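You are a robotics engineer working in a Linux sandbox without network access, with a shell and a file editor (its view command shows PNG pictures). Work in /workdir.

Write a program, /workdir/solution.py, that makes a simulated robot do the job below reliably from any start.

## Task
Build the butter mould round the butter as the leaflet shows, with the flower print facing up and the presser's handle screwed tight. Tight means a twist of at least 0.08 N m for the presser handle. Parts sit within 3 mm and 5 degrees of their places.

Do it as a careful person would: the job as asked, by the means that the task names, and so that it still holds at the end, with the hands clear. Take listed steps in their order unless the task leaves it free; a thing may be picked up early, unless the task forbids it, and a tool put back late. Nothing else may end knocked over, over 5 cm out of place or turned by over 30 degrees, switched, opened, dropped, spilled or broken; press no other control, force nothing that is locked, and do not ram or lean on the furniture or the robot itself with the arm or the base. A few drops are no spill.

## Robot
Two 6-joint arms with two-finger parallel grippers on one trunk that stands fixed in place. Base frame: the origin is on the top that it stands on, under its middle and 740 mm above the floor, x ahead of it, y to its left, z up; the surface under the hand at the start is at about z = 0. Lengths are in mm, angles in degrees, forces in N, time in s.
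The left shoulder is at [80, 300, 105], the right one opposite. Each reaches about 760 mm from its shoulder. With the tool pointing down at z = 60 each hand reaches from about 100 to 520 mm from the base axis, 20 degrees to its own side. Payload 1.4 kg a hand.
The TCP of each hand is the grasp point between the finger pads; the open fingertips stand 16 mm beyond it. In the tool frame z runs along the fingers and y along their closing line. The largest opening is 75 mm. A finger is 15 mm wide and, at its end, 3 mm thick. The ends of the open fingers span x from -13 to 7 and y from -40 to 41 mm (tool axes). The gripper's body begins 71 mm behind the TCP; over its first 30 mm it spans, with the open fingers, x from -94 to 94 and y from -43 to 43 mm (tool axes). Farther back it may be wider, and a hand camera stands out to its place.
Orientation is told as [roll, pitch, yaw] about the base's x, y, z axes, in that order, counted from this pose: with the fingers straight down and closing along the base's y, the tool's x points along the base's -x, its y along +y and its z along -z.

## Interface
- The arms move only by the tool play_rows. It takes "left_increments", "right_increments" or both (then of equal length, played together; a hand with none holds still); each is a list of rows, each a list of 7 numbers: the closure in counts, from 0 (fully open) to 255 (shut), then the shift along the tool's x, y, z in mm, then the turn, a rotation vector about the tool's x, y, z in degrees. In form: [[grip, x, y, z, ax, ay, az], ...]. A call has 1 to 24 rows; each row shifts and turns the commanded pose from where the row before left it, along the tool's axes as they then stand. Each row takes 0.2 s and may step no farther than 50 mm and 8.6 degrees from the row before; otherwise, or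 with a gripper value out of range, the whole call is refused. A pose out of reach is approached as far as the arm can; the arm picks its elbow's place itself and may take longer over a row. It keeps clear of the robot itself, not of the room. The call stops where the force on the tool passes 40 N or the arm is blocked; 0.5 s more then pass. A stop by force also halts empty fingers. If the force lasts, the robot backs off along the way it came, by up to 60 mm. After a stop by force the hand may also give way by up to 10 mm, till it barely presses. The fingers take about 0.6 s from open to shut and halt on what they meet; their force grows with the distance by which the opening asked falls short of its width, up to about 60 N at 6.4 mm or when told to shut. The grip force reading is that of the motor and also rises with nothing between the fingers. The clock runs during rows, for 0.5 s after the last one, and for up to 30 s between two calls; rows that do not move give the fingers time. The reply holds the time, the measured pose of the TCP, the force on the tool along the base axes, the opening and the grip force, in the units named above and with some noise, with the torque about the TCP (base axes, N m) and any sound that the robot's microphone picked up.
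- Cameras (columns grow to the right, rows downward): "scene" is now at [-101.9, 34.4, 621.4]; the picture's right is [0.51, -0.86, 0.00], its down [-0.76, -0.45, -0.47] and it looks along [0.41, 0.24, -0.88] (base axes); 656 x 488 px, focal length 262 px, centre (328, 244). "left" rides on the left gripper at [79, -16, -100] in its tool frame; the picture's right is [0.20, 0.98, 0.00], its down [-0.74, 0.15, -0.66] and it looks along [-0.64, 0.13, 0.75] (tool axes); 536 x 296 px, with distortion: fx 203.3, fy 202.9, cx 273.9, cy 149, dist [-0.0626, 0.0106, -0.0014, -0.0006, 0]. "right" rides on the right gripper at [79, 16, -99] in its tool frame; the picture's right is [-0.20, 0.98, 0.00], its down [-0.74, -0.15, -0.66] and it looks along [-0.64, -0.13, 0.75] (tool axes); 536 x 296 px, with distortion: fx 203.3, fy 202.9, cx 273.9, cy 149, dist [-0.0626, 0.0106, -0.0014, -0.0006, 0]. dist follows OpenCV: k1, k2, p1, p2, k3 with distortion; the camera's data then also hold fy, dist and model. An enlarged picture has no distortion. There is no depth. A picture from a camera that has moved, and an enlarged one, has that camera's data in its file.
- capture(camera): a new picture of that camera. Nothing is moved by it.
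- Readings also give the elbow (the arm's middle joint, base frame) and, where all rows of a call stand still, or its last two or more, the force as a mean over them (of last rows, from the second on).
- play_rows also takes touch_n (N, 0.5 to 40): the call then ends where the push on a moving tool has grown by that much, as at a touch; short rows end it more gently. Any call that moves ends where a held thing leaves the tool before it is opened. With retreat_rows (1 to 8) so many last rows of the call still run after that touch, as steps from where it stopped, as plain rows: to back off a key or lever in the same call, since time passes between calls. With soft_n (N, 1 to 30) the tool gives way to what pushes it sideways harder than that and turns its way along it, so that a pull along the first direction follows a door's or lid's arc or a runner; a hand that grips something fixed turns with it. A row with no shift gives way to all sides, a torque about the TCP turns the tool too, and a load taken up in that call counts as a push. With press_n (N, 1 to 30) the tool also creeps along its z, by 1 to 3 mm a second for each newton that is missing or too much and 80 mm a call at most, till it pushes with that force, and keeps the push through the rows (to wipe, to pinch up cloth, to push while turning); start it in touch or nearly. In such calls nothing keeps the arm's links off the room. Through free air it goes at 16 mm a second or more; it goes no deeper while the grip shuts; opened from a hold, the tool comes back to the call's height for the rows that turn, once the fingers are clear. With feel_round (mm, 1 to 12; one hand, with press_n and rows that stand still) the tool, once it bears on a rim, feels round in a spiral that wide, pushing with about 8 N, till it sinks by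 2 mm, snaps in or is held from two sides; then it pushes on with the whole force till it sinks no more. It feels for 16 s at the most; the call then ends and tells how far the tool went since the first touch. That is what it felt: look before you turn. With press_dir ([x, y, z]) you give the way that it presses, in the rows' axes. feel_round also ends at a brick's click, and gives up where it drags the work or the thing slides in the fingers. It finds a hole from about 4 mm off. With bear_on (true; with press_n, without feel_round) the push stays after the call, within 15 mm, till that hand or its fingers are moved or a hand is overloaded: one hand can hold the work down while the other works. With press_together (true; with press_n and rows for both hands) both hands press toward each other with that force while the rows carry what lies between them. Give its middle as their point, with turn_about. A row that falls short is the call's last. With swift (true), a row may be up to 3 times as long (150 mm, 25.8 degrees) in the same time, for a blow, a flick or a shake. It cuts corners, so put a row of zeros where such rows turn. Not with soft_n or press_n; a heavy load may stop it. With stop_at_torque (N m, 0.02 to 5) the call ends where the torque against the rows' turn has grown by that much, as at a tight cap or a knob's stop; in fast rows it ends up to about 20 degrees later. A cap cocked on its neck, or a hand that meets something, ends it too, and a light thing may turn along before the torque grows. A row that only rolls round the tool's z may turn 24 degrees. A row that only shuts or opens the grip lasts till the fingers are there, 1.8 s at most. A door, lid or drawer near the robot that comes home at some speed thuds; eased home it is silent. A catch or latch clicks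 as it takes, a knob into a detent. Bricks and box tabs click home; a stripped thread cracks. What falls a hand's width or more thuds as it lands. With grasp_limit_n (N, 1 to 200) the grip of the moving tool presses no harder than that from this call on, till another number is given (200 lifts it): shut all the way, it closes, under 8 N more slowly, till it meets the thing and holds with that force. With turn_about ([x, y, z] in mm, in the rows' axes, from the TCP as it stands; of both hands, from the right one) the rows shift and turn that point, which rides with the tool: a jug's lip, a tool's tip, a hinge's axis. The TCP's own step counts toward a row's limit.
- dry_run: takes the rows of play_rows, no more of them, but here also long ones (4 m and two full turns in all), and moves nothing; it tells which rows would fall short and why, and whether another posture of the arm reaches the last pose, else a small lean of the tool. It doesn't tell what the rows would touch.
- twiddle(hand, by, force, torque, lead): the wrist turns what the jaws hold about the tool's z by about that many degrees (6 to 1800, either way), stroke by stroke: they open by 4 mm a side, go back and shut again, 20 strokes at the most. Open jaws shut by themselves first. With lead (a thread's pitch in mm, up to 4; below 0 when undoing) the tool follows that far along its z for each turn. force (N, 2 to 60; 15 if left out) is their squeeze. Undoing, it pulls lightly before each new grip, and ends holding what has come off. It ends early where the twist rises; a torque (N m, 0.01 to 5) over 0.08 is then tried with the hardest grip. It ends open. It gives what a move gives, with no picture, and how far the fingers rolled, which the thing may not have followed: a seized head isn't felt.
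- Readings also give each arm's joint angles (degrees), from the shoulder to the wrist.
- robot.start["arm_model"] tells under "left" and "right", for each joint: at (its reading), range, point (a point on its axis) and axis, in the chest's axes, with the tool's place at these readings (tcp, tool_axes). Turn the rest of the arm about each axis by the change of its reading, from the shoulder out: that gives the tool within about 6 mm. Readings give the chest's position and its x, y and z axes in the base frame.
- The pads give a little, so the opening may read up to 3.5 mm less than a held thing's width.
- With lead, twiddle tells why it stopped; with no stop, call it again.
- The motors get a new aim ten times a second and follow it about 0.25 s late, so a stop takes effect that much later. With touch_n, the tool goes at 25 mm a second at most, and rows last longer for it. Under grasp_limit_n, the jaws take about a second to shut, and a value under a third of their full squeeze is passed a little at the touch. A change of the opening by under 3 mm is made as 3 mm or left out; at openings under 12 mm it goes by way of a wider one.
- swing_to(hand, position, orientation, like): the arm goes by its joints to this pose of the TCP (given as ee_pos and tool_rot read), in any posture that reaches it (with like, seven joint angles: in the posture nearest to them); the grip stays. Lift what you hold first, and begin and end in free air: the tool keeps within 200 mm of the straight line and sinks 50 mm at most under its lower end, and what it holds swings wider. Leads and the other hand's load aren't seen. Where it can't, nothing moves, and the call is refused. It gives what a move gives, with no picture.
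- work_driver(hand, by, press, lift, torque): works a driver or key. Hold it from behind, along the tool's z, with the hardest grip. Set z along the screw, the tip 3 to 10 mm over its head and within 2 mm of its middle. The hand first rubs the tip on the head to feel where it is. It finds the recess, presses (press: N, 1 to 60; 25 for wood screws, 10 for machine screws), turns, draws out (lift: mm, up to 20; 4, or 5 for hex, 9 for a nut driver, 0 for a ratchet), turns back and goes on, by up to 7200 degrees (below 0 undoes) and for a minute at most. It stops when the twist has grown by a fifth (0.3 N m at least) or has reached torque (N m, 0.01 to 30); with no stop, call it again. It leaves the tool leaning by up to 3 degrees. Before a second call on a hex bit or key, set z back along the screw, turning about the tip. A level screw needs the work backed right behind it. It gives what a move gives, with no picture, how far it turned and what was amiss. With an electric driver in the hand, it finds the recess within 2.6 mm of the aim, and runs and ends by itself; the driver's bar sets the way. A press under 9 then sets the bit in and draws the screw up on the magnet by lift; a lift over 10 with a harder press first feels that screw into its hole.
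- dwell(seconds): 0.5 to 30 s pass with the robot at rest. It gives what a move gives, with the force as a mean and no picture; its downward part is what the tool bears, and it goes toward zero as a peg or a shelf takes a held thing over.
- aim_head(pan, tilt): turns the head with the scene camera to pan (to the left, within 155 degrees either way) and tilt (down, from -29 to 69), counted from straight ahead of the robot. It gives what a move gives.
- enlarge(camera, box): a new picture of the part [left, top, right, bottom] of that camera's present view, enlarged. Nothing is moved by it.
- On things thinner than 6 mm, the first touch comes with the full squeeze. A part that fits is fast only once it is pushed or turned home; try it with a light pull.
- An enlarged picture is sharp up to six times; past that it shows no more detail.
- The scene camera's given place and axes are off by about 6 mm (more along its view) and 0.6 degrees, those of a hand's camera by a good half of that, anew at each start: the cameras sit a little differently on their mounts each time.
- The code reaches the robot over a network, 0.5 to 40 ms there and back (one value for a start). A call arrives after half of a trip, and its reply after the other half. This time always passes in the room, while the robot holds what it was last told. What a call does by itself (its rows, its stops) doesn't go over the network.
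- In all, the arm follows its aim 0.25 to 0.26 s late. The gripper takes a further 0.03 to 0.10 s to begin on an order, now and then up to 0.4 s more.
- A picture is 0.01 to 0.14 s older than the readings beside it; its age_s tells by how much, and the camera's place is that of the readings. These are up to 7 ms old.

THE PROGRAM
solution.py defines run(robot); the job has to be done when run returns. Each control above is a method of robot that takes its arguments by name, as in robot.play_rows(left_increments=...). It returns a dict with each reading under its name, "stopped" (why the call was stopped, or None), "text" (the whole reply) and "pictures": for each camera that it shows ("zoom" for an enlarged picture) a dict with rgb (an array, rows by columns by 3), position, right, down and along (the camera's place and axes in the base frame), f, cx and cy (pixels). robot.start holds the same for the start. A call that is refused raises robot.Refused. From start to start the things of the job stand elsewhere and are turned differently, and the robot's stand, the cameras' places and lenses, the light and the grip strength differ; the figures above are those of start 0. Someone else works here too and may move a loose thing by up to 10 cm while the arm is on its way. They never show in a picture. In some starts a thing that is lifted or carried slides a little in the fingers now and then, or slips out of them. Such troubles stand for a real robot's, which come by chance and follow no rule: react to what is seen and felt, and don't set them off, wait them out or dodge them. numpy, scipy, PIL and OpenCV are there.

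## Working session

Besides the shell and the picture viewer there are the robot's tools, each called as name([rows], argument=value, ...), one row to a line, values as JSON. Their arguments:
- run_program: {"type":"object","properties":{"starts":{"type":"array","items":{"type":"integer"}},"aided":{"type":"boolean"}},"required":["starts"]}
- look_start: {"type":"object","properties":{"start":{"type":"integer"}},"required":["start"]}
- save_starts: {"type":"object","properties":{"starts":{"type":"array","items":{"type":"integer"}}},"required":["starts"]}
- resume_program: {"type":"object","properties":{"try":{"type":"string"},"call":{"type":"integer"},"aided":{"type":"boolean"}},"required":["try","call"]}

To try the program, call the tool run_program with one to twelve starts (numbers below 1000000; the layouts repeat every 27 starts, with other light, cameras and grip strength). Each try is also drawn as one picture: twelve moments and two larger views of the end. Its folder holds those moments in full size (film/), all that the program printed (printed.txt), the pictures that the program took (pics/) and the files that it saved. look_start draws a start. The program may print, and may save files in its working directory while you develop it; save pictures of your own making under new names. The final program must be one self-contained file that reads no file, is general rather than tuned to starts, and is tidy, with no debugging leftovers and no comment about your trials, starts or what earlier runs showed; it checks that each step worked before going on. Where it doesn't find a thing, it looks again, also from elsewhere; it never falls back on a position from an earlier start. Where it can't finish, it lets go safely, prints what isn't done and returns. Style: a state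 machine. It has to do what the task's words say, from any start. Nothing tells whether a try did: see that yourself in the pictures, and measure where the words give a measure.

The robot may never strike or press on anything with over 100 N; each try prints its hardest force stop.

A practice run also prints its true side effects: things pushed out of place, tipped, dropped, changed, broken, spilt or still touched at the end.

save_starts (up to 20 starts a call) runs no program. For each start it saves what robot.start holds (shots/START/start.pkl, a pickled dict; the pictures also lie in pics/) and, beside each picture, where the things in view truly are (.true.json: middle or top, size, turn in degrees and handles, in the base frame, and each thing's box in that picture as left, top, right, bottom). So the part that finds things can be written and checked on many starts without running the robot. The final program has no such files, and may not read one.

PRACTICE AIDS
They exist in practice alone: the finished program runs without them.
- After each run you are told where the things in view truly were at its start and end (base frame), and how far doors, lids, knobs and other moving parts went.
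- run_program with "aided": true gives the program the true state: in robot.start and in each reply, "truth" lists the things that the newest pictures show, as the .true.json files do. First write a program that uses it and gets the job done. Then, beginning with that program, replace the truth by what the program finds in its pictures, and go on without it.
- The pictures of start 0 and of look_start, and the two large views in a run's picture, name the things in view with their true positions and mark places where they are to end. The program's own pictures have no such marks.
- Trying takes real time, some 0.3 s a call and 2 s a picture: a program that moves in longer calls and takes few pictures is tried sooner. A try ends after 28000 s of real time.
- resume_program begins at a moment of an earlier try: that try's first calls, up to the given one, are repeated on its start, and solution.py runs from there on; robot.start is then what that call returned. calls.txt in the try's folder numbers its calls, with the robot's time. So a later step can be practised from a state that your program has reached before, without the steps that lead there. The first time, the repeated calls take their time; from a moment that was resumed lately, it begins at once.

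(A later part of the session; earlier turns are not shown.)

```bash
cd /workdir && cat src/parts.py src/arm.py src/world.py
```

```text
# ---------------------------------------------------------------- the things of the job

def make_base():
    shape = Shape().block("base", (-130, 130, -70, 70, 0, 25), bevel=0.1,
                          hollows=[(-100.5, 100.5, y - 6.5, y + 6.5, 17, 25) for y in (-32, 32)])
    for x in (-42, 42):
        shape.lathe("brass", [(3.45, 25), (3.45, 30), (1.9, 32)], (x, 0), 12)
    return shape


def make_plate():
    shape = Shape().block("pale", (-54, 54, -25, 25, 0, 12))
    for x in (-42, 42):
        shape.marking(circle(x, 0, 4.3), 12, "hollow", "pale")
    return shape


def make_hand(opening):
    shape = Shape()
    for s in (-1, 1):
        tip, knuckle, root = ([[x0, s * (opening / 2 + y0), z], [x1, s * (opening / 2 + y0), z],
                               [x1, s * (opening / 2 + y1), z], [x0, s * (opening / 2 + y1), z]]
                              for z, x0, x1, y0, y1 in FINGER)
        shape.prism("hand", tip, knuckle).prism("hand", knuckle, root)
        shape.lines([[tip[1], tip[2], UP, [1, 0, 0]]], False)
    return shape.solid(box_planes((-94, 6, -28 - opening / 2, 28 + opening / 2, -85, -55)), "hand")


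FINGER = [(16, -6, 6.5, 0, 2.75), (-9.8, -25.3, 6.5, 0, 7.3), (-56, -73.6, 7.2, 4.9, 26)]
HANDLE_PROFILE = [(14, 0), (14, 16), (18, 30), (18, 40), (13, 48), (6, 51)]
SHAPES = {
    "base": make_base(),
    "plate": make_plate(),
    "butter": Shape().rounded("butter", (-52, 52, -23.5, 23.5, 0, 48), 4),
    "side": Shape().block("pale", (-100, 100, -6, 6, 0, 76), cuts=[(x - 7.5, x + 7.5, -6, 6, 68, 76) for x in (-83, 83)],
                          hollows=[(x - 6.2, x + 6.2, -6, -2.2, 0, 76) for x in (-61.3, 61.3)]),
    "end": Shape().block("pale", (-29, 29, -5.7, 5.7, 0, 68)),
    "yoke": Shape().block("dark", (-51, 51, -7, 7, 0, 42), cuts=[(-39, 39, -7, 7, 0, 22)]),
    "presser": Shape().block("pale", (-54, 54, -25, 25, 0, 15)).lathe("brass", [(6, 15), (6, 26.5), (4.5, 29)]),
    "handle": Shape().lathe("dark", HANDLE_PROFILE, facets=32),
    "rack": Shape().block("dark", (-90, 90, -66, 66, 0, 22), cuts=[(-90, 90, y - 7, y + 7, 8, 22) for y in (-46, 0, 46)]),
    "saucer": Shape().block("white", (-75, 75, -45, 45, 0, 12), cuts=[(-70, 70, -40, 40, 4, 12)], bevel=0.5),
    "crock": Shape().lathe("dark", [(80, 0), (110, 110), (100, 193)]),
    "bowl": Shape().lathe("white", [(80, 0), (150, 85)]),
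    "leaflet": Shape().solid(prism_planes(*([[-210, y, z], [210, y, z], [210, -96, z], [-210, -96, z]]
                                            for y, z in ((96, 0), (-39, 265)))), "white"),
}
# Half length, half width, height and the radius by which the outline is rounded out.
BULK = {"base": (130, 70, 25, 0), "plate": (54, 25, 12, 0), "butter": (52, 23.5, 48, 0), "side": (100, 6, 76, 0),
        "end": (29, 5.7, 68, 0), "yoke": (51, 7, 42, 0), "presser": (54, 25, 15, 0), "handle": (0, 0, 51, 18),
        "rack": (90, 66, 22, 0), "saucer": (75, 45, 12, 0), "crock": (0, 0, 200, 120), "bowl": (0, 0, 85, 154),
        "leaflet": (215, 100, 265, 0)}
IN_RACK = {"side 1": flat(0, 46, 0, 8), "side 2": flat(0, 0, 0, 8), "end 1": flat(-47, -46, 0, 8), "end 2": flat(47, -46, 0, 8)}
PLACES = {"plate": shift(z=25), "butter": shift(z=37), "side A": flat(0, 32, 0, 17), "side B": flat(0, -32, 180, 17),
          "end A": flat(61.3, 0, 90, 25), "end B": flat(-61.3, 0, 90, 25), "yoke A": flat(83, 0, 90, 63),
          "yoke B": flat(-83, 0, 90, 63), "presser": shift(z=85), "handle": shift(z=100)}
SPINS = {"side": [0], "handle": range(0, 360, 15)}
LYING = shift(z=17) @ turn("y", 82) @ shift(z=-25.5)
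USUAL_REST = {"base": shift(z=3), "butter": shift(z=2), "handle": LYING}


def nearest_place(kind, T):
    """The place in the mould, either way round, that is nearest to this pose."""
    places = [P @ turn("z", spin) for goal, P in PLACES.items() if goal.startswith(kind) for spin in SPINS.get(kind, [0, 180])]
    return min(places, key=lambda P: np.linalg.norm(untwist(inv(P) @ T)))


def corners(kind):
    """Points whose hull is the thing."""
    if kind in ("crock", "bowl", "handle"):
        return SHAPES[kind].edges[:, 0]
    if kind == "leaflet":
        return np.r_[grid([-210, 210], [96], [0]), grid([-210, 210], [-39], [265])]
    x, y, z, _ = BULK[kind]
    return grid([-x, x], [-y, y], [0, z])


def levelled(kind, T):
    """The pose T brought over the origin, with the thing's longer way along x."""
    points = apply(T, corners(kind))[:, :2]
    middle = points.mean(0)
    x, y = np.linalg.svd(points - middle, full_matrices=False)[2][0]
    return inv(flat(*middle, np.degrees(np.arctan2(y, x)))) @ T


# ---------------------------------------------------------------- driving an arm

class Setback(Exception):
    """A step has not worked."""


class Arm:
    """One arm: what it is told, where it reads, and how far its soft joints trail their aim."""

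    def __init__(self, robot, side):
        self.robot, self.side, self.reply = robot, side, robot.start
        self.q = inverse(side, tool_pose(robot.start, side))
        self.aim, self.way, self.grip = self.q.copy(), np.zeros(6), 0
        self.lag = np.c_[np.zeros(6), DRAG]
        self.lag_cov = np.array([np.diag([d, 0.4 * d]) ** 2 for d in DRAG])

    def reading(self, name):
        return self.reply[f"{self.side}_{name}"]

    def rows(self, aims, longest=np.inf, widest=np.inf):
        poses, rows = forward(self.side, np.r_[[self.aim], aims]), []
        for A, B in zip(poses, poses[1:]):
            step = untwist(inv(A) @ B)
            parts = int(max(np.linalg.norm(step[:3]) / longest, np.linalg.norm(step[3:]) / widest)) + 1
            stops = [blend(A, B, k / parts) for k in range(parts + 1)]
            rows += [[self.grip, *untwist(inv(a) @ b).tolist()] for a, b in zip(stops, stops[1:])]
        return rows

    def play(self, aims, slipping=False, **options):
        """A row to each set of joint angles; where the fingers are expected to slip, that is no setback."""
        rows = self.rows(aims, 49, 8.5)
        for first in range(0, len(rows), 24):
            self.reply = self.robot.play_rows(**{self.side + "_increments": rows[first:first + 24]}, **options)
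            self.q = inverse(self.side, tool_pose(self.reply, self.side))
            if self.reply["stopped"] or "out of reach" in self.reply["text"]:
                self.aim, self.way = self.q + (0 if self.reply["stopped"] else self.lag[:, 0]), np.zeros(6)
                if slipping and "left the tool" in (self.reply["stopped"] or ""):
                    return
                raise Setback(f"the {self.side} arm stopped: {self.reply['stopped'] or 'out of reach'}")
        self.aim = np.array(aims[-1])

    def reaches(self, qs):
        """Whether the robot would let the arm go through these postures without meeting its own body."""
        stops = [self.aim, folded(self.aim), folded(qs[0]), qs[0]]
        path = [p for a, b in zip(stops, stops[1:]) for p in np.linspace(a, b, 5)[1:]]
        rows = self.rows(np.r_[path, qs[1:]] + self.lag[:, 0])
        try:
            text = self.robot.dry_run(**{self.side + "_increments": rows})["text"]
        except self.robot.Refused:
            return True
        trace("  dry", len(path), len(rows), text[:200].replace("\n", " "))
        return all(int(row) < len(path) for row in re.findall(r"\d+", text.split("(")[0]))

    def leading(self, path):
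        """Aims that lie ahead of the path by each joint's sag and friction."""
        aims, anchor = [], self.q.copy()
        for q in path:
            moves = np.abs(q - anchor) > 0.15 * DRAG
            self.way = np.where(moves, np.sign(q - anchor), self.way)
            anchor = np.where(moves, q, anchor)
            aims.append(q + self.lag[:, 0] + self.way * self.lag[:, 1])
        return aims

    def follow(self, path, speed=1.0, free=True):
        """Ease along joint angles; a move through free air also teaches the joints' lag."""
        path = np.r_[[self.q], path]
        poses = forward(self.side, path)
        steps = np.array([untwist(inv(A) @ B) for A, B in zip(poses, poses[1:])])
        cost = np.maximum(np.linalg.norm(steps[:, :3], axis=1) / 40, np.linalg.norm(steps[:, 3:], axis=1) / 7) / speed
        along = np.r_[0, np.cumsum(cost + 1e-9)]
        count = np.arange(int(along[-1] + 2.2))
        pace = np.cumsum(np.minimum(np.minimum(count + 1, count[::-1] + 0.6) / 2.5, 1.0))
        rows = np.stack([np.interp(pace / pace[-1] * along[-1], along, joint) for joint in path.T], 1)
        before = self.q
        self.play(self.leading(rows))
        if free:
            self.learn(before)

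    def learn(self, before):
        travel = min(np.linalg.norm(self.q - before) / 40, 1.5)
        for j in range(6):
            self.lag_cov[j] += np.diag([0.6, 0.2]) ** 2 * DRAG[j] ** 2 * (travel ** 2 + 0.02)
            h = np.array([1.0, self.way[j]])
            short = self.aim[j] - self.q[j] - h @ self.lag[j]
            if abs(self.q[j] - before[j]) > 0.15 * DRAG[j] or short * self.way[j] > 0:
                gain = self.lag_cov[j] @ h / (h @ self.lag_cov[j] @ h + (0.15 * DRAG[j]) ** 2)
                self.lag[j] += gain * short
                self.lag_cov[j] -= np.outer(gain, h @ self.lag_cov[j])
        self.lag[:, 1] = np.clip(self.lag[:, 1], 0.2 * DRAG, 2.5 * DRAG)

    def swing(self, stops, speed=1.0):
        """Through sets of joint angles, straight in the joints."""
        stops = [self.q, *stops]
        self.follow(np.concatenate([between(a, b, 3.0)[1:] for a, b in zip(stops, stops[1:])]), speed)

    def relax(self):
        """Stop pressing: aim at where the arm is."""
        self.way = np.zeros(6)
        self.play([self.q + self.lag[:, 0]])

    def open(self, opening, rows=1, force=200):
        self.grip = int(np.clip(round(255 * (1 - opening / 75)), 0, 255))
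        self.play([self.aim] * rows, True, grasp_limit_n=force)

    def shut(self, force):
        self.open(0, 3, force)


def folded(q):
    return np.r_[q[0], -10, 90, 35, 0, q[5]]


def between(a, b, step):
    return np.linspace(a, b, int(np.abs(np.subtract(b, a)).max() / step) + 2)


DRAG = np.array([0.3, 0.7, 0.7, 0.5, 0.5, 0.5])


# ---------------------------------------------------------------- what is known of arms, cameras and things

Sighting = namedtuple("Sighting", "support weakest amount move surprise H before after")
UNSHARP = spread([0.12, 0.12, 0.12, 0.08, 0.08, 0.08])
SLACK = np.array([1.2, 1.2, 1.2, 0.3, 0.3, 0.3])


def kind_of(name):
    return name.split()[0]


class World:
    """A tree of poses, each in its parent's axes, that one Kalman filter estimates together."""

    def __init__(self, arms, start):
        self.arms, self.value, self.parent, self.slot = arms, {}, {}, {}
        self.cov = np.zeros((0, 0))
        self.seen_at = {side: arm.q for side, arm in arms.items()}
        self.put("head", np.eye(4), spread(np.zeros(6)))
        self.put("scene camera", np.eye(4), spread([4, 4, 8, 0.45, 0.45, 0.45]), "head")
        for side in arms:
            self.add_arm(side, inv(tool_pose(start, side)) @ camera_pose(start["pictures"][side]))

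    def add_arm(self, side, lens):
        """Joints read off by some degrees, in such a way that the tool's position reads about true where it starts."""
        self.put(side + " stand", np.eye(4), spread([4, 4, 4, 0.2, 0.2, 0.1], pose(None, MOUNT[side])))
        self.put(side + " joints", np.zeros(6), spread([1, 1, 1, 4, 2, 3.5]), side + " stand")
        self.put(side, np.eye(4), spread(SLACK), side + " joints")
        self.put(side + " camera", lens, spread([2, 2, 2, 0.3, 0.3, 0.3]), side)
        q, mix = self.arms[side].q, np.eye(len(self.cov))
        mix[self.slot[side + " stand"], self.slot[side + " joints"]][:3] = (forward(side, q) - forward(side, q + np.eye(6)))[:, :3, 3].T
        self.cov = mix @ self.cov @ mix.T

    def put(self, name, value, cov, parent=None):
        if name not in self.slot:
            self.slot[name] = slice(len(self.cov), len(self.cov) + 6)
            self.cov = np.pad(self.cov, (0, 6))
        at = self.slot[name]
        self.cov[at], self.cov[:, at] = 0, 0
        self.cov[at, at], self.value[name], self.parent[name] = cov, value, parent

    def loosen(self, name, cov):
        self.cov[self.slot[name], self.slot[name]] += cov

    def saved(self):
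        return self.value.copy(), self.parent.copy(), self.cov.copy(), self.seen_at.copy()

    def restore(self, saved):
        self.value, self.parent, cov, self.seen_at = (part.copy() for part in saved)
        self.cov = np.pad(cov, (0, len(self.cov) - len(cov)))

    def forget(self, name):
        for child in self.children(name):
            self.forget(child)
        self.value.pop(name, None)

    def children(self, name):
        return [n for n in self.value if self.parent[n] == name]

    def things(self):
        return [n for n in self.value if kind_of(n) in BULK]

    def drift(self, side):
        """The part of an arm's error that its joint offsets miss changes as the arm moves."""
        travel = np.linalg.norm(self.arms[side].q - self.seen_at[side])
        if travel > 0.15:
            kept, at = np.exp(-travel / 90 - 0.02), self.slot[side]
            self.value[side] = twist(untwist(self.value[side]) * kept)
            self.cov[at] *= kept
            self.cov[:, at] *= kept
            self.loosen(side, spread(SLACK) * (1 - kept ** 2))
            self.seen_at[side] = self.arms[side].q

    def local(self, name):
        if name.endswith("joints"):
            return forward(kind_of(name), self.arms[kind_of(name)].q + self.value[name])
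        if name in self.arms:
            self.drift(name)
        return self.value[name]

    def pose(self, name):
        return np.eye(4) if name is None else self.pose(self.parent[name]) @ self.local(name)

    def leverage(self, name):
        """How a small change of each estimate moves this frame, in its own axes."""
        if name is None:
            return np.zeros((6, len(self.cov)))
        back, own = inv(self.local(name)), np.eye(6)
        if name.endswith("joints"):
            side = kind_of(name)
            own = np.array([untwist(back @ T) * 100 for T in forward(side, self.arms[side].q + self.value[name] + own / 100)]).T
        H = adjoint(back) @ self.leverage(self.parent[name])
        H[:, self.slot[name]] += own
        return H

    def joints_for(self, side, T):
        """The joint readings at which the tool truly has this pose, or these."""
        return inverse(side, inv(self.value[side + " stand"]) @ T @ inv(self.local(side))) - self.value[side + " joints"]

    def tool_at(self, side, q):
        return self.value[side + " stand"] @ forward(side, q + self.value[side + " joints"]) @ self.local(side)

    def shape(self, name):
        return make_hand(self.arms[name].reading("opening")) if name in self.arms else SHAPES[kind_of(name)]

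    def limbs(self):
        """Boxes round the mast and the arms, down to the hands' motors and cameras."""
        boxes = [(MAST, (-22, 22, -22, 22, 0, 550))]
        for side, arm in self.arms.items():
            upper, fore, link, tool = frames(side, arm.q + self.value[side + " joints"])
            boxes += [(shift(*MOUNT[side]) @ turn("z", arm.q[0]), (-42, 60, -42, 42, -105, 38)), (upper, (-34, 34, -34, 34, 0, UPPER)),
                      (upper, (-45, 50, -50, 50, UPPER - 70, UPPER + 45)), (fore, (-75, 40, -45, 45, 0, FORE + 35)),
                      (link, (-100, 45, -45, 45, -30, LINK + 35)), (tool, (-80, -8, -36, 36, -200, -85)),
                      (tool, (-8, 103, -32, 32, -125, -92))]
        return boxes

    def limb_corners(self):
        return [apply(T, grid(*np.reshape(box, (3, 2)))) for T, box in self.limbs()]

    def surroundings(self, view, leaving):
        """All that may hide a thing in this view or lie behind it."""
        names = [n for n in [*self.things(), *self.arms] if n not in leaving]
        shapes = [self.shape(n).moved(self.pose(n)) for n in names]
        if view.camera == "scene camera":
            shapes += [Shape().solid(box_planes(box), "hand").moved(T) for T, box in self.limbs()]
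        return Shape.joined(shapes)

    def sight(self, view, name, tries=3, along=()):
        """Fit a thing, and others along with it as one piece, to a picture, without believing it yet."""
        view.T, T = self.pose(view.camera), self.pose(name)
        H = self.leverage(name) - adjoint(inv(T) @ view.T) @ self.leverage(view.camera)
        before = H @ self.cov @ H.T + UNSHARP
        shape = Shape.joined([self.shape(name), *(self.shape(n).moved(inv(T) @ self.pose(n)) for n in along)])
        found = fit(shape, T, before, view, self.surroundings(view, [name, *along]), tries)
        move = untwist(inv(T) @ found.T)
        return Sighting(found.support, found.weakest, found.amount, move, move @ np.linalg.solve(before, move), H, before, found.cov)

    def believe(self, s):
        gain = np.linalg.solve(s.before, s.H @ self.cov).T
        self.cov -= gain @ (s.before - s.after) @ gain.T
        self.cov = (self.cov + self.cov.T) / 2
        change = gain @ s.move
        for name, value in self.value.items():
            step = change[self.slot[name]]
            self.value[name] = value + step if name.endswith("joints") else value @ twist(step)
```

```bash
cd /workdir && cat src/eyes.py src/find.py
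```

```text
# ---------------------------------------------------------------- looking

LOOSE = ["leaflet", "crock", "bowl", "base", "rack", "butter", "saucer", "plate", "presser", "yoke 1", "yoke 2", "handle"]
SCENERY = {"leaflet": 0.3, "crock": 0.3, "bowl": 0.25, "saucer": 0.6}


def seated(kind):
    """The play that a part has in its place."""
    return spread([0.8, 0.6, 0.2, 1.2 if BULK[kind][1] < 10 else 0.2, 0.2, 0.7])


def shut_in(world, name):
    """Whether later parts hold this one in its place."""
    kinds = [kind_of(n) for n in world.things() if world.parent[n] in ("base", "presser")]
    later, count = {"plate": ("butter", 1), "butter": ("side", 2), "side": ("yoke", 2), "end": ("presser", 1),
                    "yoke": ("presser", 1)}.get(kind_of(name), ("handle", 1))
    return kinds.count(later) >= count


def credible(sighting, least):
    return sighting.support > least and sighting.amount > 8 and sighting.surprise < 30


class Eyes:
    """Takes pictures and brings the world up to date with them."""

    def __init__(self, robot, world):
        self.robot, self.world = robot, world
        self.lens = {camera: View(picture) for camera, picture in robot.start["pictures"].items()}
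        self.mount = {side: world.value[side + " camera"] for side in world.arms}
        self.table = None

    def snap(self, camera, at=None, span=None):
        """A picture; given a place, one enlarged to show about that many mm round it."""
        if at is None:
            reply = self.robot.capture(camera=camera)
        else:
            lens = self.lens[camera]
            lens.T = self.world.pose(camera + " camera")
            depth = max((at - lens.T[:3, 3]) @ lens.T[:3, 2], 50.0)
            half = lens.size / 2 * np.clip(span * lens.f / depth / lens.size[1], 1 / 6, 0.9)
            middle = np.clip(lens.project(at), half, lens.size - half)
            reply = self.robot.enlarge(camera=camera, box=np.r_[middle - half, middle + half].round().tolist())
        view = View(reply["pictures"][camera if at is None else "zoom"])
        if camera == "scene":
            self.world.value["head"] = view.T
        else:
            self.world.arms[camera].q = inverse(camera, view.T @ inv(self.mount[camera]))
        view.camera = camera + " camera"
        view.T = self.world.pose(view.camera)
        return view

    def middle(self, name):
        return apply(self.world.pose(name), [0, 0, BULK[kind_of(name)][2] / 2])

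    def note(self, view, name, tries=0, whole=False, least=0.45):
        """Believe a thing's fit if it is good and about where it was expected."""
        s = self.world.sight(view, name, tries, self.world.children(name) if whole else ())
        trace(" note", view.camera[0], name, s.support, s.weakest, int(s.amount), s.surprise, s.move, credible(s, least))
        if credible(s, least):
            self.world.believe(s)
        return credible(s, least)

    def weigh(self, views, name, tries):
        """Fit a part to these pictures in turn, and tell how well the outcome agrees with all of them."""
        for view in views:
            self.note(view, name, tries, least=0.35)
        sightings = [self.world.sight(view, name, 0) for view in views]
        weights = np.array([min(s.amount, 40) for s in sightings])
        return (weights @ [(s.support + s.weakest) / 2 for s in sightings] + 0.38 * 10) / (weights.sum() + 10)

    def recheck(self, views, name, guesses):
        """Fit a part where it is thought to be, unless another guess (pose, covariance, handicap) fits clearly better."""
        world = self.world
        before = world.saved()
        outcomes = [(self.weigh(views, name, 0), world.saved())]
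        for (T, cov, handicap), order in itertools.product(guesses, (views, views[::-1])):
            if max(outcome[0] for outcome in outcomes) + handicap < 0.7:
                world.restore(before)
                world.put(name, T, cov, world.parent[name])
                outcomes.append((self.weigh(order, name, 4) - handicap, world.saved()))
        best = max(outcomes, key=lambda outcome: outcome[0])
        world.restore((best if best[0] > 0.35 else outcomes[0])[1])
        trace(" MISHAP" if np.abs(untwist(inv(before[0][name]) @ world.value[name])).max() > 2.5 else " no mishap", name, np.array([o[0] for o in outcomes]), untwist(inv(before[0][name]) @ world.value[name]))
        return best[0] > 0.35

    def note_held(self, views, name):
        world, T = self.world, self.world.value[name]
        world.loosen(name, spread([0.3, 0, 0.3, 0, 0.3, 0], inv(T)))
        return self.recheck(views, name, [(T, spread([3, 0.3, 3, 0.5, 4, 0.5], inv(T)), 0.12)])

    def note_mould(self, views, latest=None):
        """Fit the base and the parts on it, of which the latest and the side boards may be askew; returns those that were seen."""
        world = self.world
        world.loosen("base", spread([0.2, 0.2, 0, 0, 0, 0.1]))
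        if not sum(self.note(view, "base", 1, least=0.4) for view in views):
            raise Setback("the base has been moved")
        seen = set()
        for name in world.children("base"):
            kind, T = kind_of(name), world.value[name]
            guesses = [(nearest_place(kind, T), seated(kind), 0.06)]
            if name == latest or kind == "side" and not shut_in(world, name):
                guesses.append((T, spread([1, 1, 3, 6, 1.5, 0.5] if kind == "side" else [2, 2, 4, 3, 3, 3]), 0.15))
            elif kind in ("plate", "butter"):
                self.note(views[0], name)
                continue
            world.loosen(name, spread([0.1, 0.1, 0, 0.3, 0, 0]))
            if self.recheck(views, name, guesses):
                seen.add(name)
        return seen

    def views(self, side, name, span=75):
        """Pictures of a part from a hand, as a whole and close up, and from the head."""
        return [self.snap(side), self.snap(side, self.middle(name), span), self.snap("scene", self.middle(name), 210)]

    def in_view(self, view):
        """The things on the table that a hand's camera faces, the largest first."""
        world = self.world
        return [n for n in LOOSE if n in world.value and world.parent[n] is None and n not in SCENERY and self.faces(view, n)]

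    def true_up(self, view):
        """Learn how far an arm's readings are off from all things in view together, so that no moved one misleads."""
        world, names = self.world, self.in_view(view)
        if names:
            s = world.sight(view, names[0], 4, names[1:] + [child for n in names for child in world.children(n)])
            trace("true_up", names, s.support, int(s.amount), s.surprise, s.move)
            if s.support > 0.3 and s.amount > 40:
                world.believe(s._replace(after=s.after + 0.02 * s.before))
                return sum(self.note(view, n, 1, True) for n in names) > 0
        return False

    def take_in(self, view, wanted):
        """Fit what stands in a hand's view; look round for the wanted thing if it is not where it was."""
        world = self.world
        wanted = world.parent[wanted] or wanted
        for name in self.in_view(view):
            if name != wanted:
                self.note(view, name, 3, True)
        if self.note(view, wanted, 3, True) or world.children(wanted) and self.note(view, wanted, 3):
            return True
        T = world.pose(wanted)
        self.stand(wanted, T, (14, 14, 8))
        return self.note(view, wanted, 4, True, 0.55) or self.search(view, wanted, [levelled(kind_of(wanted), T)], T[:3, 3], 150)

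    def faces(self, view, name):
        offset = apply(inv(view.T), self.middle(name))
        return 50 < offset[2] < 500 and view.covers(view.project(self.middle(name)), 15)

    def bare(self, points):
        """Whether the head saw nothing but table at these points."""
        return lookup(self.table.maps["table"], self.table.project(points)[None]).mean() > 0.93

    def on_table(self, points):
        columns, rows = np.clip(self.table.project(points * [1, 1, 0]), 0, self.table.size - 1).astype(int).T
        return self.table.maps["top"][rows, columns] > 0.5

    def stand(self, name, T, doubt=(8, 8, 7)):
        """Suppose a thing at rest on the table."""
        kind, (x, y, yaw) = kind_of(name), doubt
        height, lean = {"handle": (0.7, 2.0), "butter": (2.0, 0.3)}.get(kind, (0.2, 0.1))
        middle = apply(T, [0, 0, BULK[kind][2] / 2])
        self.world.put(name, T, spread([x, y, height, lean, lean, yaw], inv(T) @ shift(*middle)))

    def holed(self, view, name):
        """Whether a plate shows the dark pin holes of the print plate."""
        world, eye, ratios = self.world, view.T[:3, 3], [1.0]
        for x in (-42, 42):
            points = apply(world.pose(name), np.c_[np.r_[circle(x, 0, 2, 8), circle(x, 0, 9, 8)], np.full(16, BULK[name][2])])
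            if np.median(world.surroundings(view, [name]).cast(eye, points - eye)[0]) > 0.99:
                hole, rim = np.median(lookup(view.colour, view.project(points).reshape(2, 8, 2))[..., 0], 1)
                ratios.append(hole / max(rim, 1))
        return min(ratios) < 0.68

    def identify(self, view, name, T, rest):
        """Put a thing at a place that its colour suggests, and tell how well its edges bear that out."""
        kind, world = kind_of(name), self.world
        stubby = np.ptp(apply(rest, corners(kind))[:, :2], axis=0).max() < 80
        trials, doubt = [], (5, 5, 15) if stubby else (8, 8, 7)
        for yaw in range(0, 360, 45 if stubby else 180 if kind in ("rack", "side", "yoke") else 360):
            self.stand(name, T @ turn("z", yaw) @ rest, doubt)
            trials.append((world.sight(view, name, 1 if stubby else 3, world.children(name)), yaw))
        s, yaw = max(trials, key=lambda trial: trial[0].support * np.sqrt(trial[0].amount))
        self.stand(name, T @ turn("z", yaw) @ rest, doubt)
        size = np.sum(BULK[kind]) * view.f / np.linalg.norm(self.middle(name) - view.T[:3, 3])
        world.believe(s)
        view.T = world.pose(view.camera)
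        good = s.amount > 0.15 * size and s.surprise < 40
        if kind in ("plate", "presser"):
            good &= self.holed(view, name) == (kind == "plate")
        trace("identify", name, T[:2, 3], s.support, s.weakest, s.amount / size, s.surprise, good)
        return s.support * good

    def search(self, view, name, rests, around=np.zeros(3), reach=np.inf):
        """Find a thing that rests on the table in one of these ways, in this view and within reach of a place."""
        kind, world = kind_of(name), self.world
        leaving = [name, *world.children(name)]
        hidden = cover(view, [apply(world.pose(n), corners(kind_of(n))) for n in world.things()
                              if n not in leaving and (kind_of(n), kind) != ("saucer", "butter")] + world.limb_corners())

        def possible(places):
            return (np.linalg.norm((places - around)[:, :2], axis=1) < reach) & (self.on_table(places) | (kind in SCENERY))

        if not hasattr(view, "maps"):
            view.maps = colour_maps(view)
        spots = [(*found, rest) for rest in rests for found in spot(kind, outline(kind, rest), view, hidden, 6, possible)]
        before = world.saved()
        outcomes = [(0.45, before)]
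        for score, T, rest in sorted(spots, key=lambda found: -found[0]):
            if score < SCENERY.get(kind, 0.25) or outcomes[-1][0] > 0.7:
                break
            if kind in SCENERY:
                self.stand(name, T)
                return True
            world.restore(before)
            close = self.snap("scene", T[:3, 3] + 20 * UP, 2.2 * BULK[kind][0] + 90) if view.camera == "scene camera" else view
            outcomes.append((self.identify(close, name, T, rest), world.saved()))
        best = max(outcomes, key=lambda outcome: outcome[0])
        world.restore(best[1])
        return best is not outcomes[0]

    def review(self, wide):
        """Forget what the head no longer sees where it was; base and rack are looked for with all that they hold."""
        world = self.world
        for name in sorted(world.things(), key=lambda n: world.parent[n] is not None):
            if name not in SCENERY and world.parent[name] in (None, "rack"):
                world.loosen(name, spread([1, 1, 0, 0, 0, 0], inv(world.pose(name))))
                s = world.sight(self.snap("scene", self.middle(name), 2.2 * BULK[kind_of(name)][0] + 90), name, 2)
                trace("review", name, s.support, int(s.amount), s.surprise, s.move)
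                if credible(s, 0.4):
                    world.believe(s)
                elif world.children(name):
                    self.search(wide, name, [USUAL_REST.get(name, np.eye(4))])
                elif s.amount > 15:
                    world.forget(name)

    def survey(self):
        """Look over the table with the head: is all still where it was, and where is what is not known yet?"""
        world = self.world
        view = self.snap("scene")
        view.maps = colour_maps(view)
        if self.table is None:
            view.maps["top"] = table_top(view, cover(view, world.limb_corners()))
            self.table = view
        self.review(view)
        for name in LOOSE:
            if name in world.value:
                continue
            if name == "rack":
                for board in sorted(IN_RACK.keys() - world.value.keys()):
                    world.put(board, IN_RACK[board], spread([2, 0.6, 0.2, 1, 0.1, 0.3]), "rack")
            if not self.search(view, name, [USUAL_REST.get(kind_of(name), np.eye(4))]):
                world.forget(name)

    def seek(self, name, place, seats):
        """Find a part that has fallen near this place, maybe into one of these seats."""
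        world, parent = self.world, "presser" if name == "handle" else "base"
        view = self.snap("scene", np.r_[place[:2], 30], 380)
        trace("SEEK", name, place)
        for T in seats:
            world.put(name, inv(world.pose(parent)) @ T, seated(kind_of(name)), parent)
            if self.weigh([self.snap("scene", self.middle(name), 210)], name, 1) > 0.5:
                return
        world.forget(name)


# ---------------------------------------------------------------- spotting things by their colour

def grid(xs, ys, zs):
    return np.stack(np.meshgrid(xs, ys, zs, indexing="ij"), -1).reshape(-1, 3).astype(float)


def colour_maps(view):
    """How much each pixel looks like each material, judged against the colour of the table."""
    logs = np.log(cv2.GaussianBlur(view.rgb.astype(np.float32), (0, 0), 0.7) + 8)
    pixels = view.project(grid(np.arange(50, 560, 10), np.arange(-600, 600, 10), [0]))
    seen = lookup(logs, pixels[view.covers(pixels)][None])[0] if view.covers(pixels).sum() > 50 else logs[::8, ::8].reshape(-1, 3)
    plain = seen.mean(1) + 2 * (seen[:, 0] - seen[:, 2])
    logs -= np.median(seen[plain <= np.percentile(plain, 70)], 0)
    bright, red = logs.mean(2), logs[..., 0] - logs[..., 2]
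    green = logs[..., 1] - (logs[..., 0] + logs[..., 2]) / 2

    def over(value, limit, width):
        return np.clip(0.5 + (value - limit) / width, 0, 1)

    warm, light = over(red, 0.25, 0.2), over(bright, 0.5, 0.3)
    yellow = warm * over(green, 0.12, 0.06) * over(bright, 0.3, 0.3)
    return {"table": (1 - warm) * (1 - light), "wood": warm * (1 - yellow), "yellow": yellow,
            "pale": warm * over(bright, 0.4, 0.3), "dark": warm * (1 - light),
            "white": (1 - warm) * light, "light": over(bright, 0.35, 0.3), "clay": warm * (1 - over(green, 0.0, 0.08))}


Outline = namedtuple("Outline", "colour inside foot top normals yaws step")


def boxy(colour, x, y, z, step, inside=None):
    """Points within a box of these half widths and height, and points just clear of its lower and upper rim."""
    u, v = np.linspace(-0.85, 0.85, 6), np.linspace(-0.7, 0.7, 3)
    normals = np.array([(0, s, 0) for s in (-1, 1) for _ in u] + [(s, 0, 0) for s in (-1, 1) for _ in v], float)
    rim = np.r_[grid(u * x, [-y], [0]), grid(u * x, [y], [0]), grid([-x, x], v * y, [0])] + normals * (4 + step / 2)
    if inside is None:
        inside = grid(u * x, v * y, [0.1 * z, 0.9 * z])
    return Outline(colour, inside, rim, rim + z * UP, normals, np.arange(0, 180, min(np.degrees(step / x), 15)), step)


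def potty(colour, foot, top, z):
    ring = np.c_[circle(0, 0, 1), np.zeros(16)]
    inside = np.r_[ring * 0.9 * foot, ring * 0.9 * top + z * UP, ring * 0.45 * (foot + top) + z / 2 * UP]
    return Outline(colour, inside, ring * (foot + 15), ring * (top + 15) + z * UP, ring, [0], 10)


def sheet():
    face = grid(np.linspace(-195, 195, 9), [0], [8, 20, 120, 240])
    face[:, 1] = 96 - 0.51 * face[:, 2]
    rim = np.r_[grid(np.linspace(-195, 195, 9), [110], [0]), grid([-228, 228], [94, 85], [8])]
    return Outline("white", face, rim, rim, 0 * rim, np.arange(45, 136, 3), 12)


def outline(kind, rest):
    """What to look for where a thing rests this way."""
    if kind in OUTLINES and (rest[2, 2] > 0.9) != (kind == "handle"):
        return OUTLINES[kind]
    x, y, z = np.ptp(apply(rest, corners(kind)), axis=0)
    return boxy("dark" if kind in ("yoke", "handle") else "yellow" if kind == "butter" else "wood", x / 2, y / 2, z, 6)


OUTLINES = {
    "leaflet": sheet(), "crock": potty("clay", 80, 100, 193), "bowl": potty("light", 80, 150, 85),
    "base": boxy("wood", 130, 70, 25, 12), "rack": boxy("wood", 97, 58, 80, 12),
    "butter": boxy("yellow", 52, 23.5, 48, 7), "saucer": boxy("white", 75, 45, 10, 9),
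    "plate": boxy("pale", 54, 25, 12, 7), "presser": boxy("pale", 54, 25, 15, 7),
    "yoke": boxy("dark", 51, 7, 42, 5, np.r_[grid(np.linspace(-45, 45, 8), [0], [27, 38]), grid([-45, 45], [0], [6, 16])]),
    "handle": boxy("dark", 24, 16, 32, 5, grid([-18, -6, 6, 18], [-9, 0, 9], [17])),
}


def spot(kind, o, view, hidden, most, possible):
    """The likeliest places of an outline on the table, with scores; pixels that known things cover count for little."""
    maps = view.maps
    own, free = maps[o.colour] * (1 - hidden), np.maximum(maps["table"], 0.8 * hidden)
    if kind == "crock":
        free = 1 - own
    own = np.maximum(own, 0.35 * hidden)
    places = grid(np.arange(-110, 780, o.step), np.arange(-900, 900, o.step), [0])
    places = places[possible(places)]
    pixels = view.project(places + o.inside[:, 2].mean() * UP)
    places = places[view.covers(pixels) & (cv2.blur(own, (7, 7))[tuple(np.clip(pixels, 0, view.size - 1).astype(int).T[::-1])] > 0.4)]
    if not len(places):
        return []

    def scores(places, yaw):
        R = turn("z", yaw)[:3, :3]
        facing = (view.T[:3, 3] - places) @ (o.normals @ R.T).T > (o.foot * o.normals).sum(1)
        rim = places[:, None] + np.where(facing[..., None], o.foot @ R.T, o.top @ R.T)
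        within = lookup(own, view.project(places[:, None] + o.inside @ R.T)).mean(1)
        return within * within * lookup(free, view.project(rim)).mean(1)

    table = np.array([np.concatenate([scores(part, yaw) for part in np.array_split(places, len(places) // 8000 + 1)])
                      for yaw in o.yaws])
    found = []
    while len(found) < most and table.max() > 0.12:
        k, i = np.unravel_index(table.argmax(), table.shape)
        found.append((float(table[k, i]), flat(*places[i, :2], o.yaws[k])))
        table[:, np.linalg.norm(places - places[i], axis=1) < max(3 * o.step, 25)] = 0
    return found


def table_top(view, hidden):
    """A mask of the table's top with all that stands within its outline."""
    bare = cv2.morphologyEx(np.uint8(view.maps["table"] - hidden > 0.9), cv2.MORPH_OPEN, np.ones((7, 7), np.uint8))
    _, labels, stats, _ = cv2.connectedComponentsWithStats(bare)
    areas = np.r_[0, stats[1:, cv2.CC_STAT_AREA]]
    hull = cv2.convexHull(np.argwhere(areas[labels] >= 0.1 * areas.max())[:, ::-1].astype(np.int32))
    return cv2.fillConvexPoly(np.zeros(bare.shape, np.float32), hull, 1.0)


def cover(view, corners, grow=1):
    """A mask of the pixels within the hulls of these sets of points."""
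    mask = np.zeros(view.rgb.shape[:2], np.float32)
    for points in corners:
        if (apply(inv(view.T), points)[:, 2] > 5).all():
            hull = cv2.convexHull(np.clip(view.project(points), -3000, 3000).round().astype(np.int32))
            cv2.fillConvexPoly(mask, hull, 1.0)
    return cv2.dilate(mask, np.ones((2 * grow + 1,) * 2, np.uint8))
```

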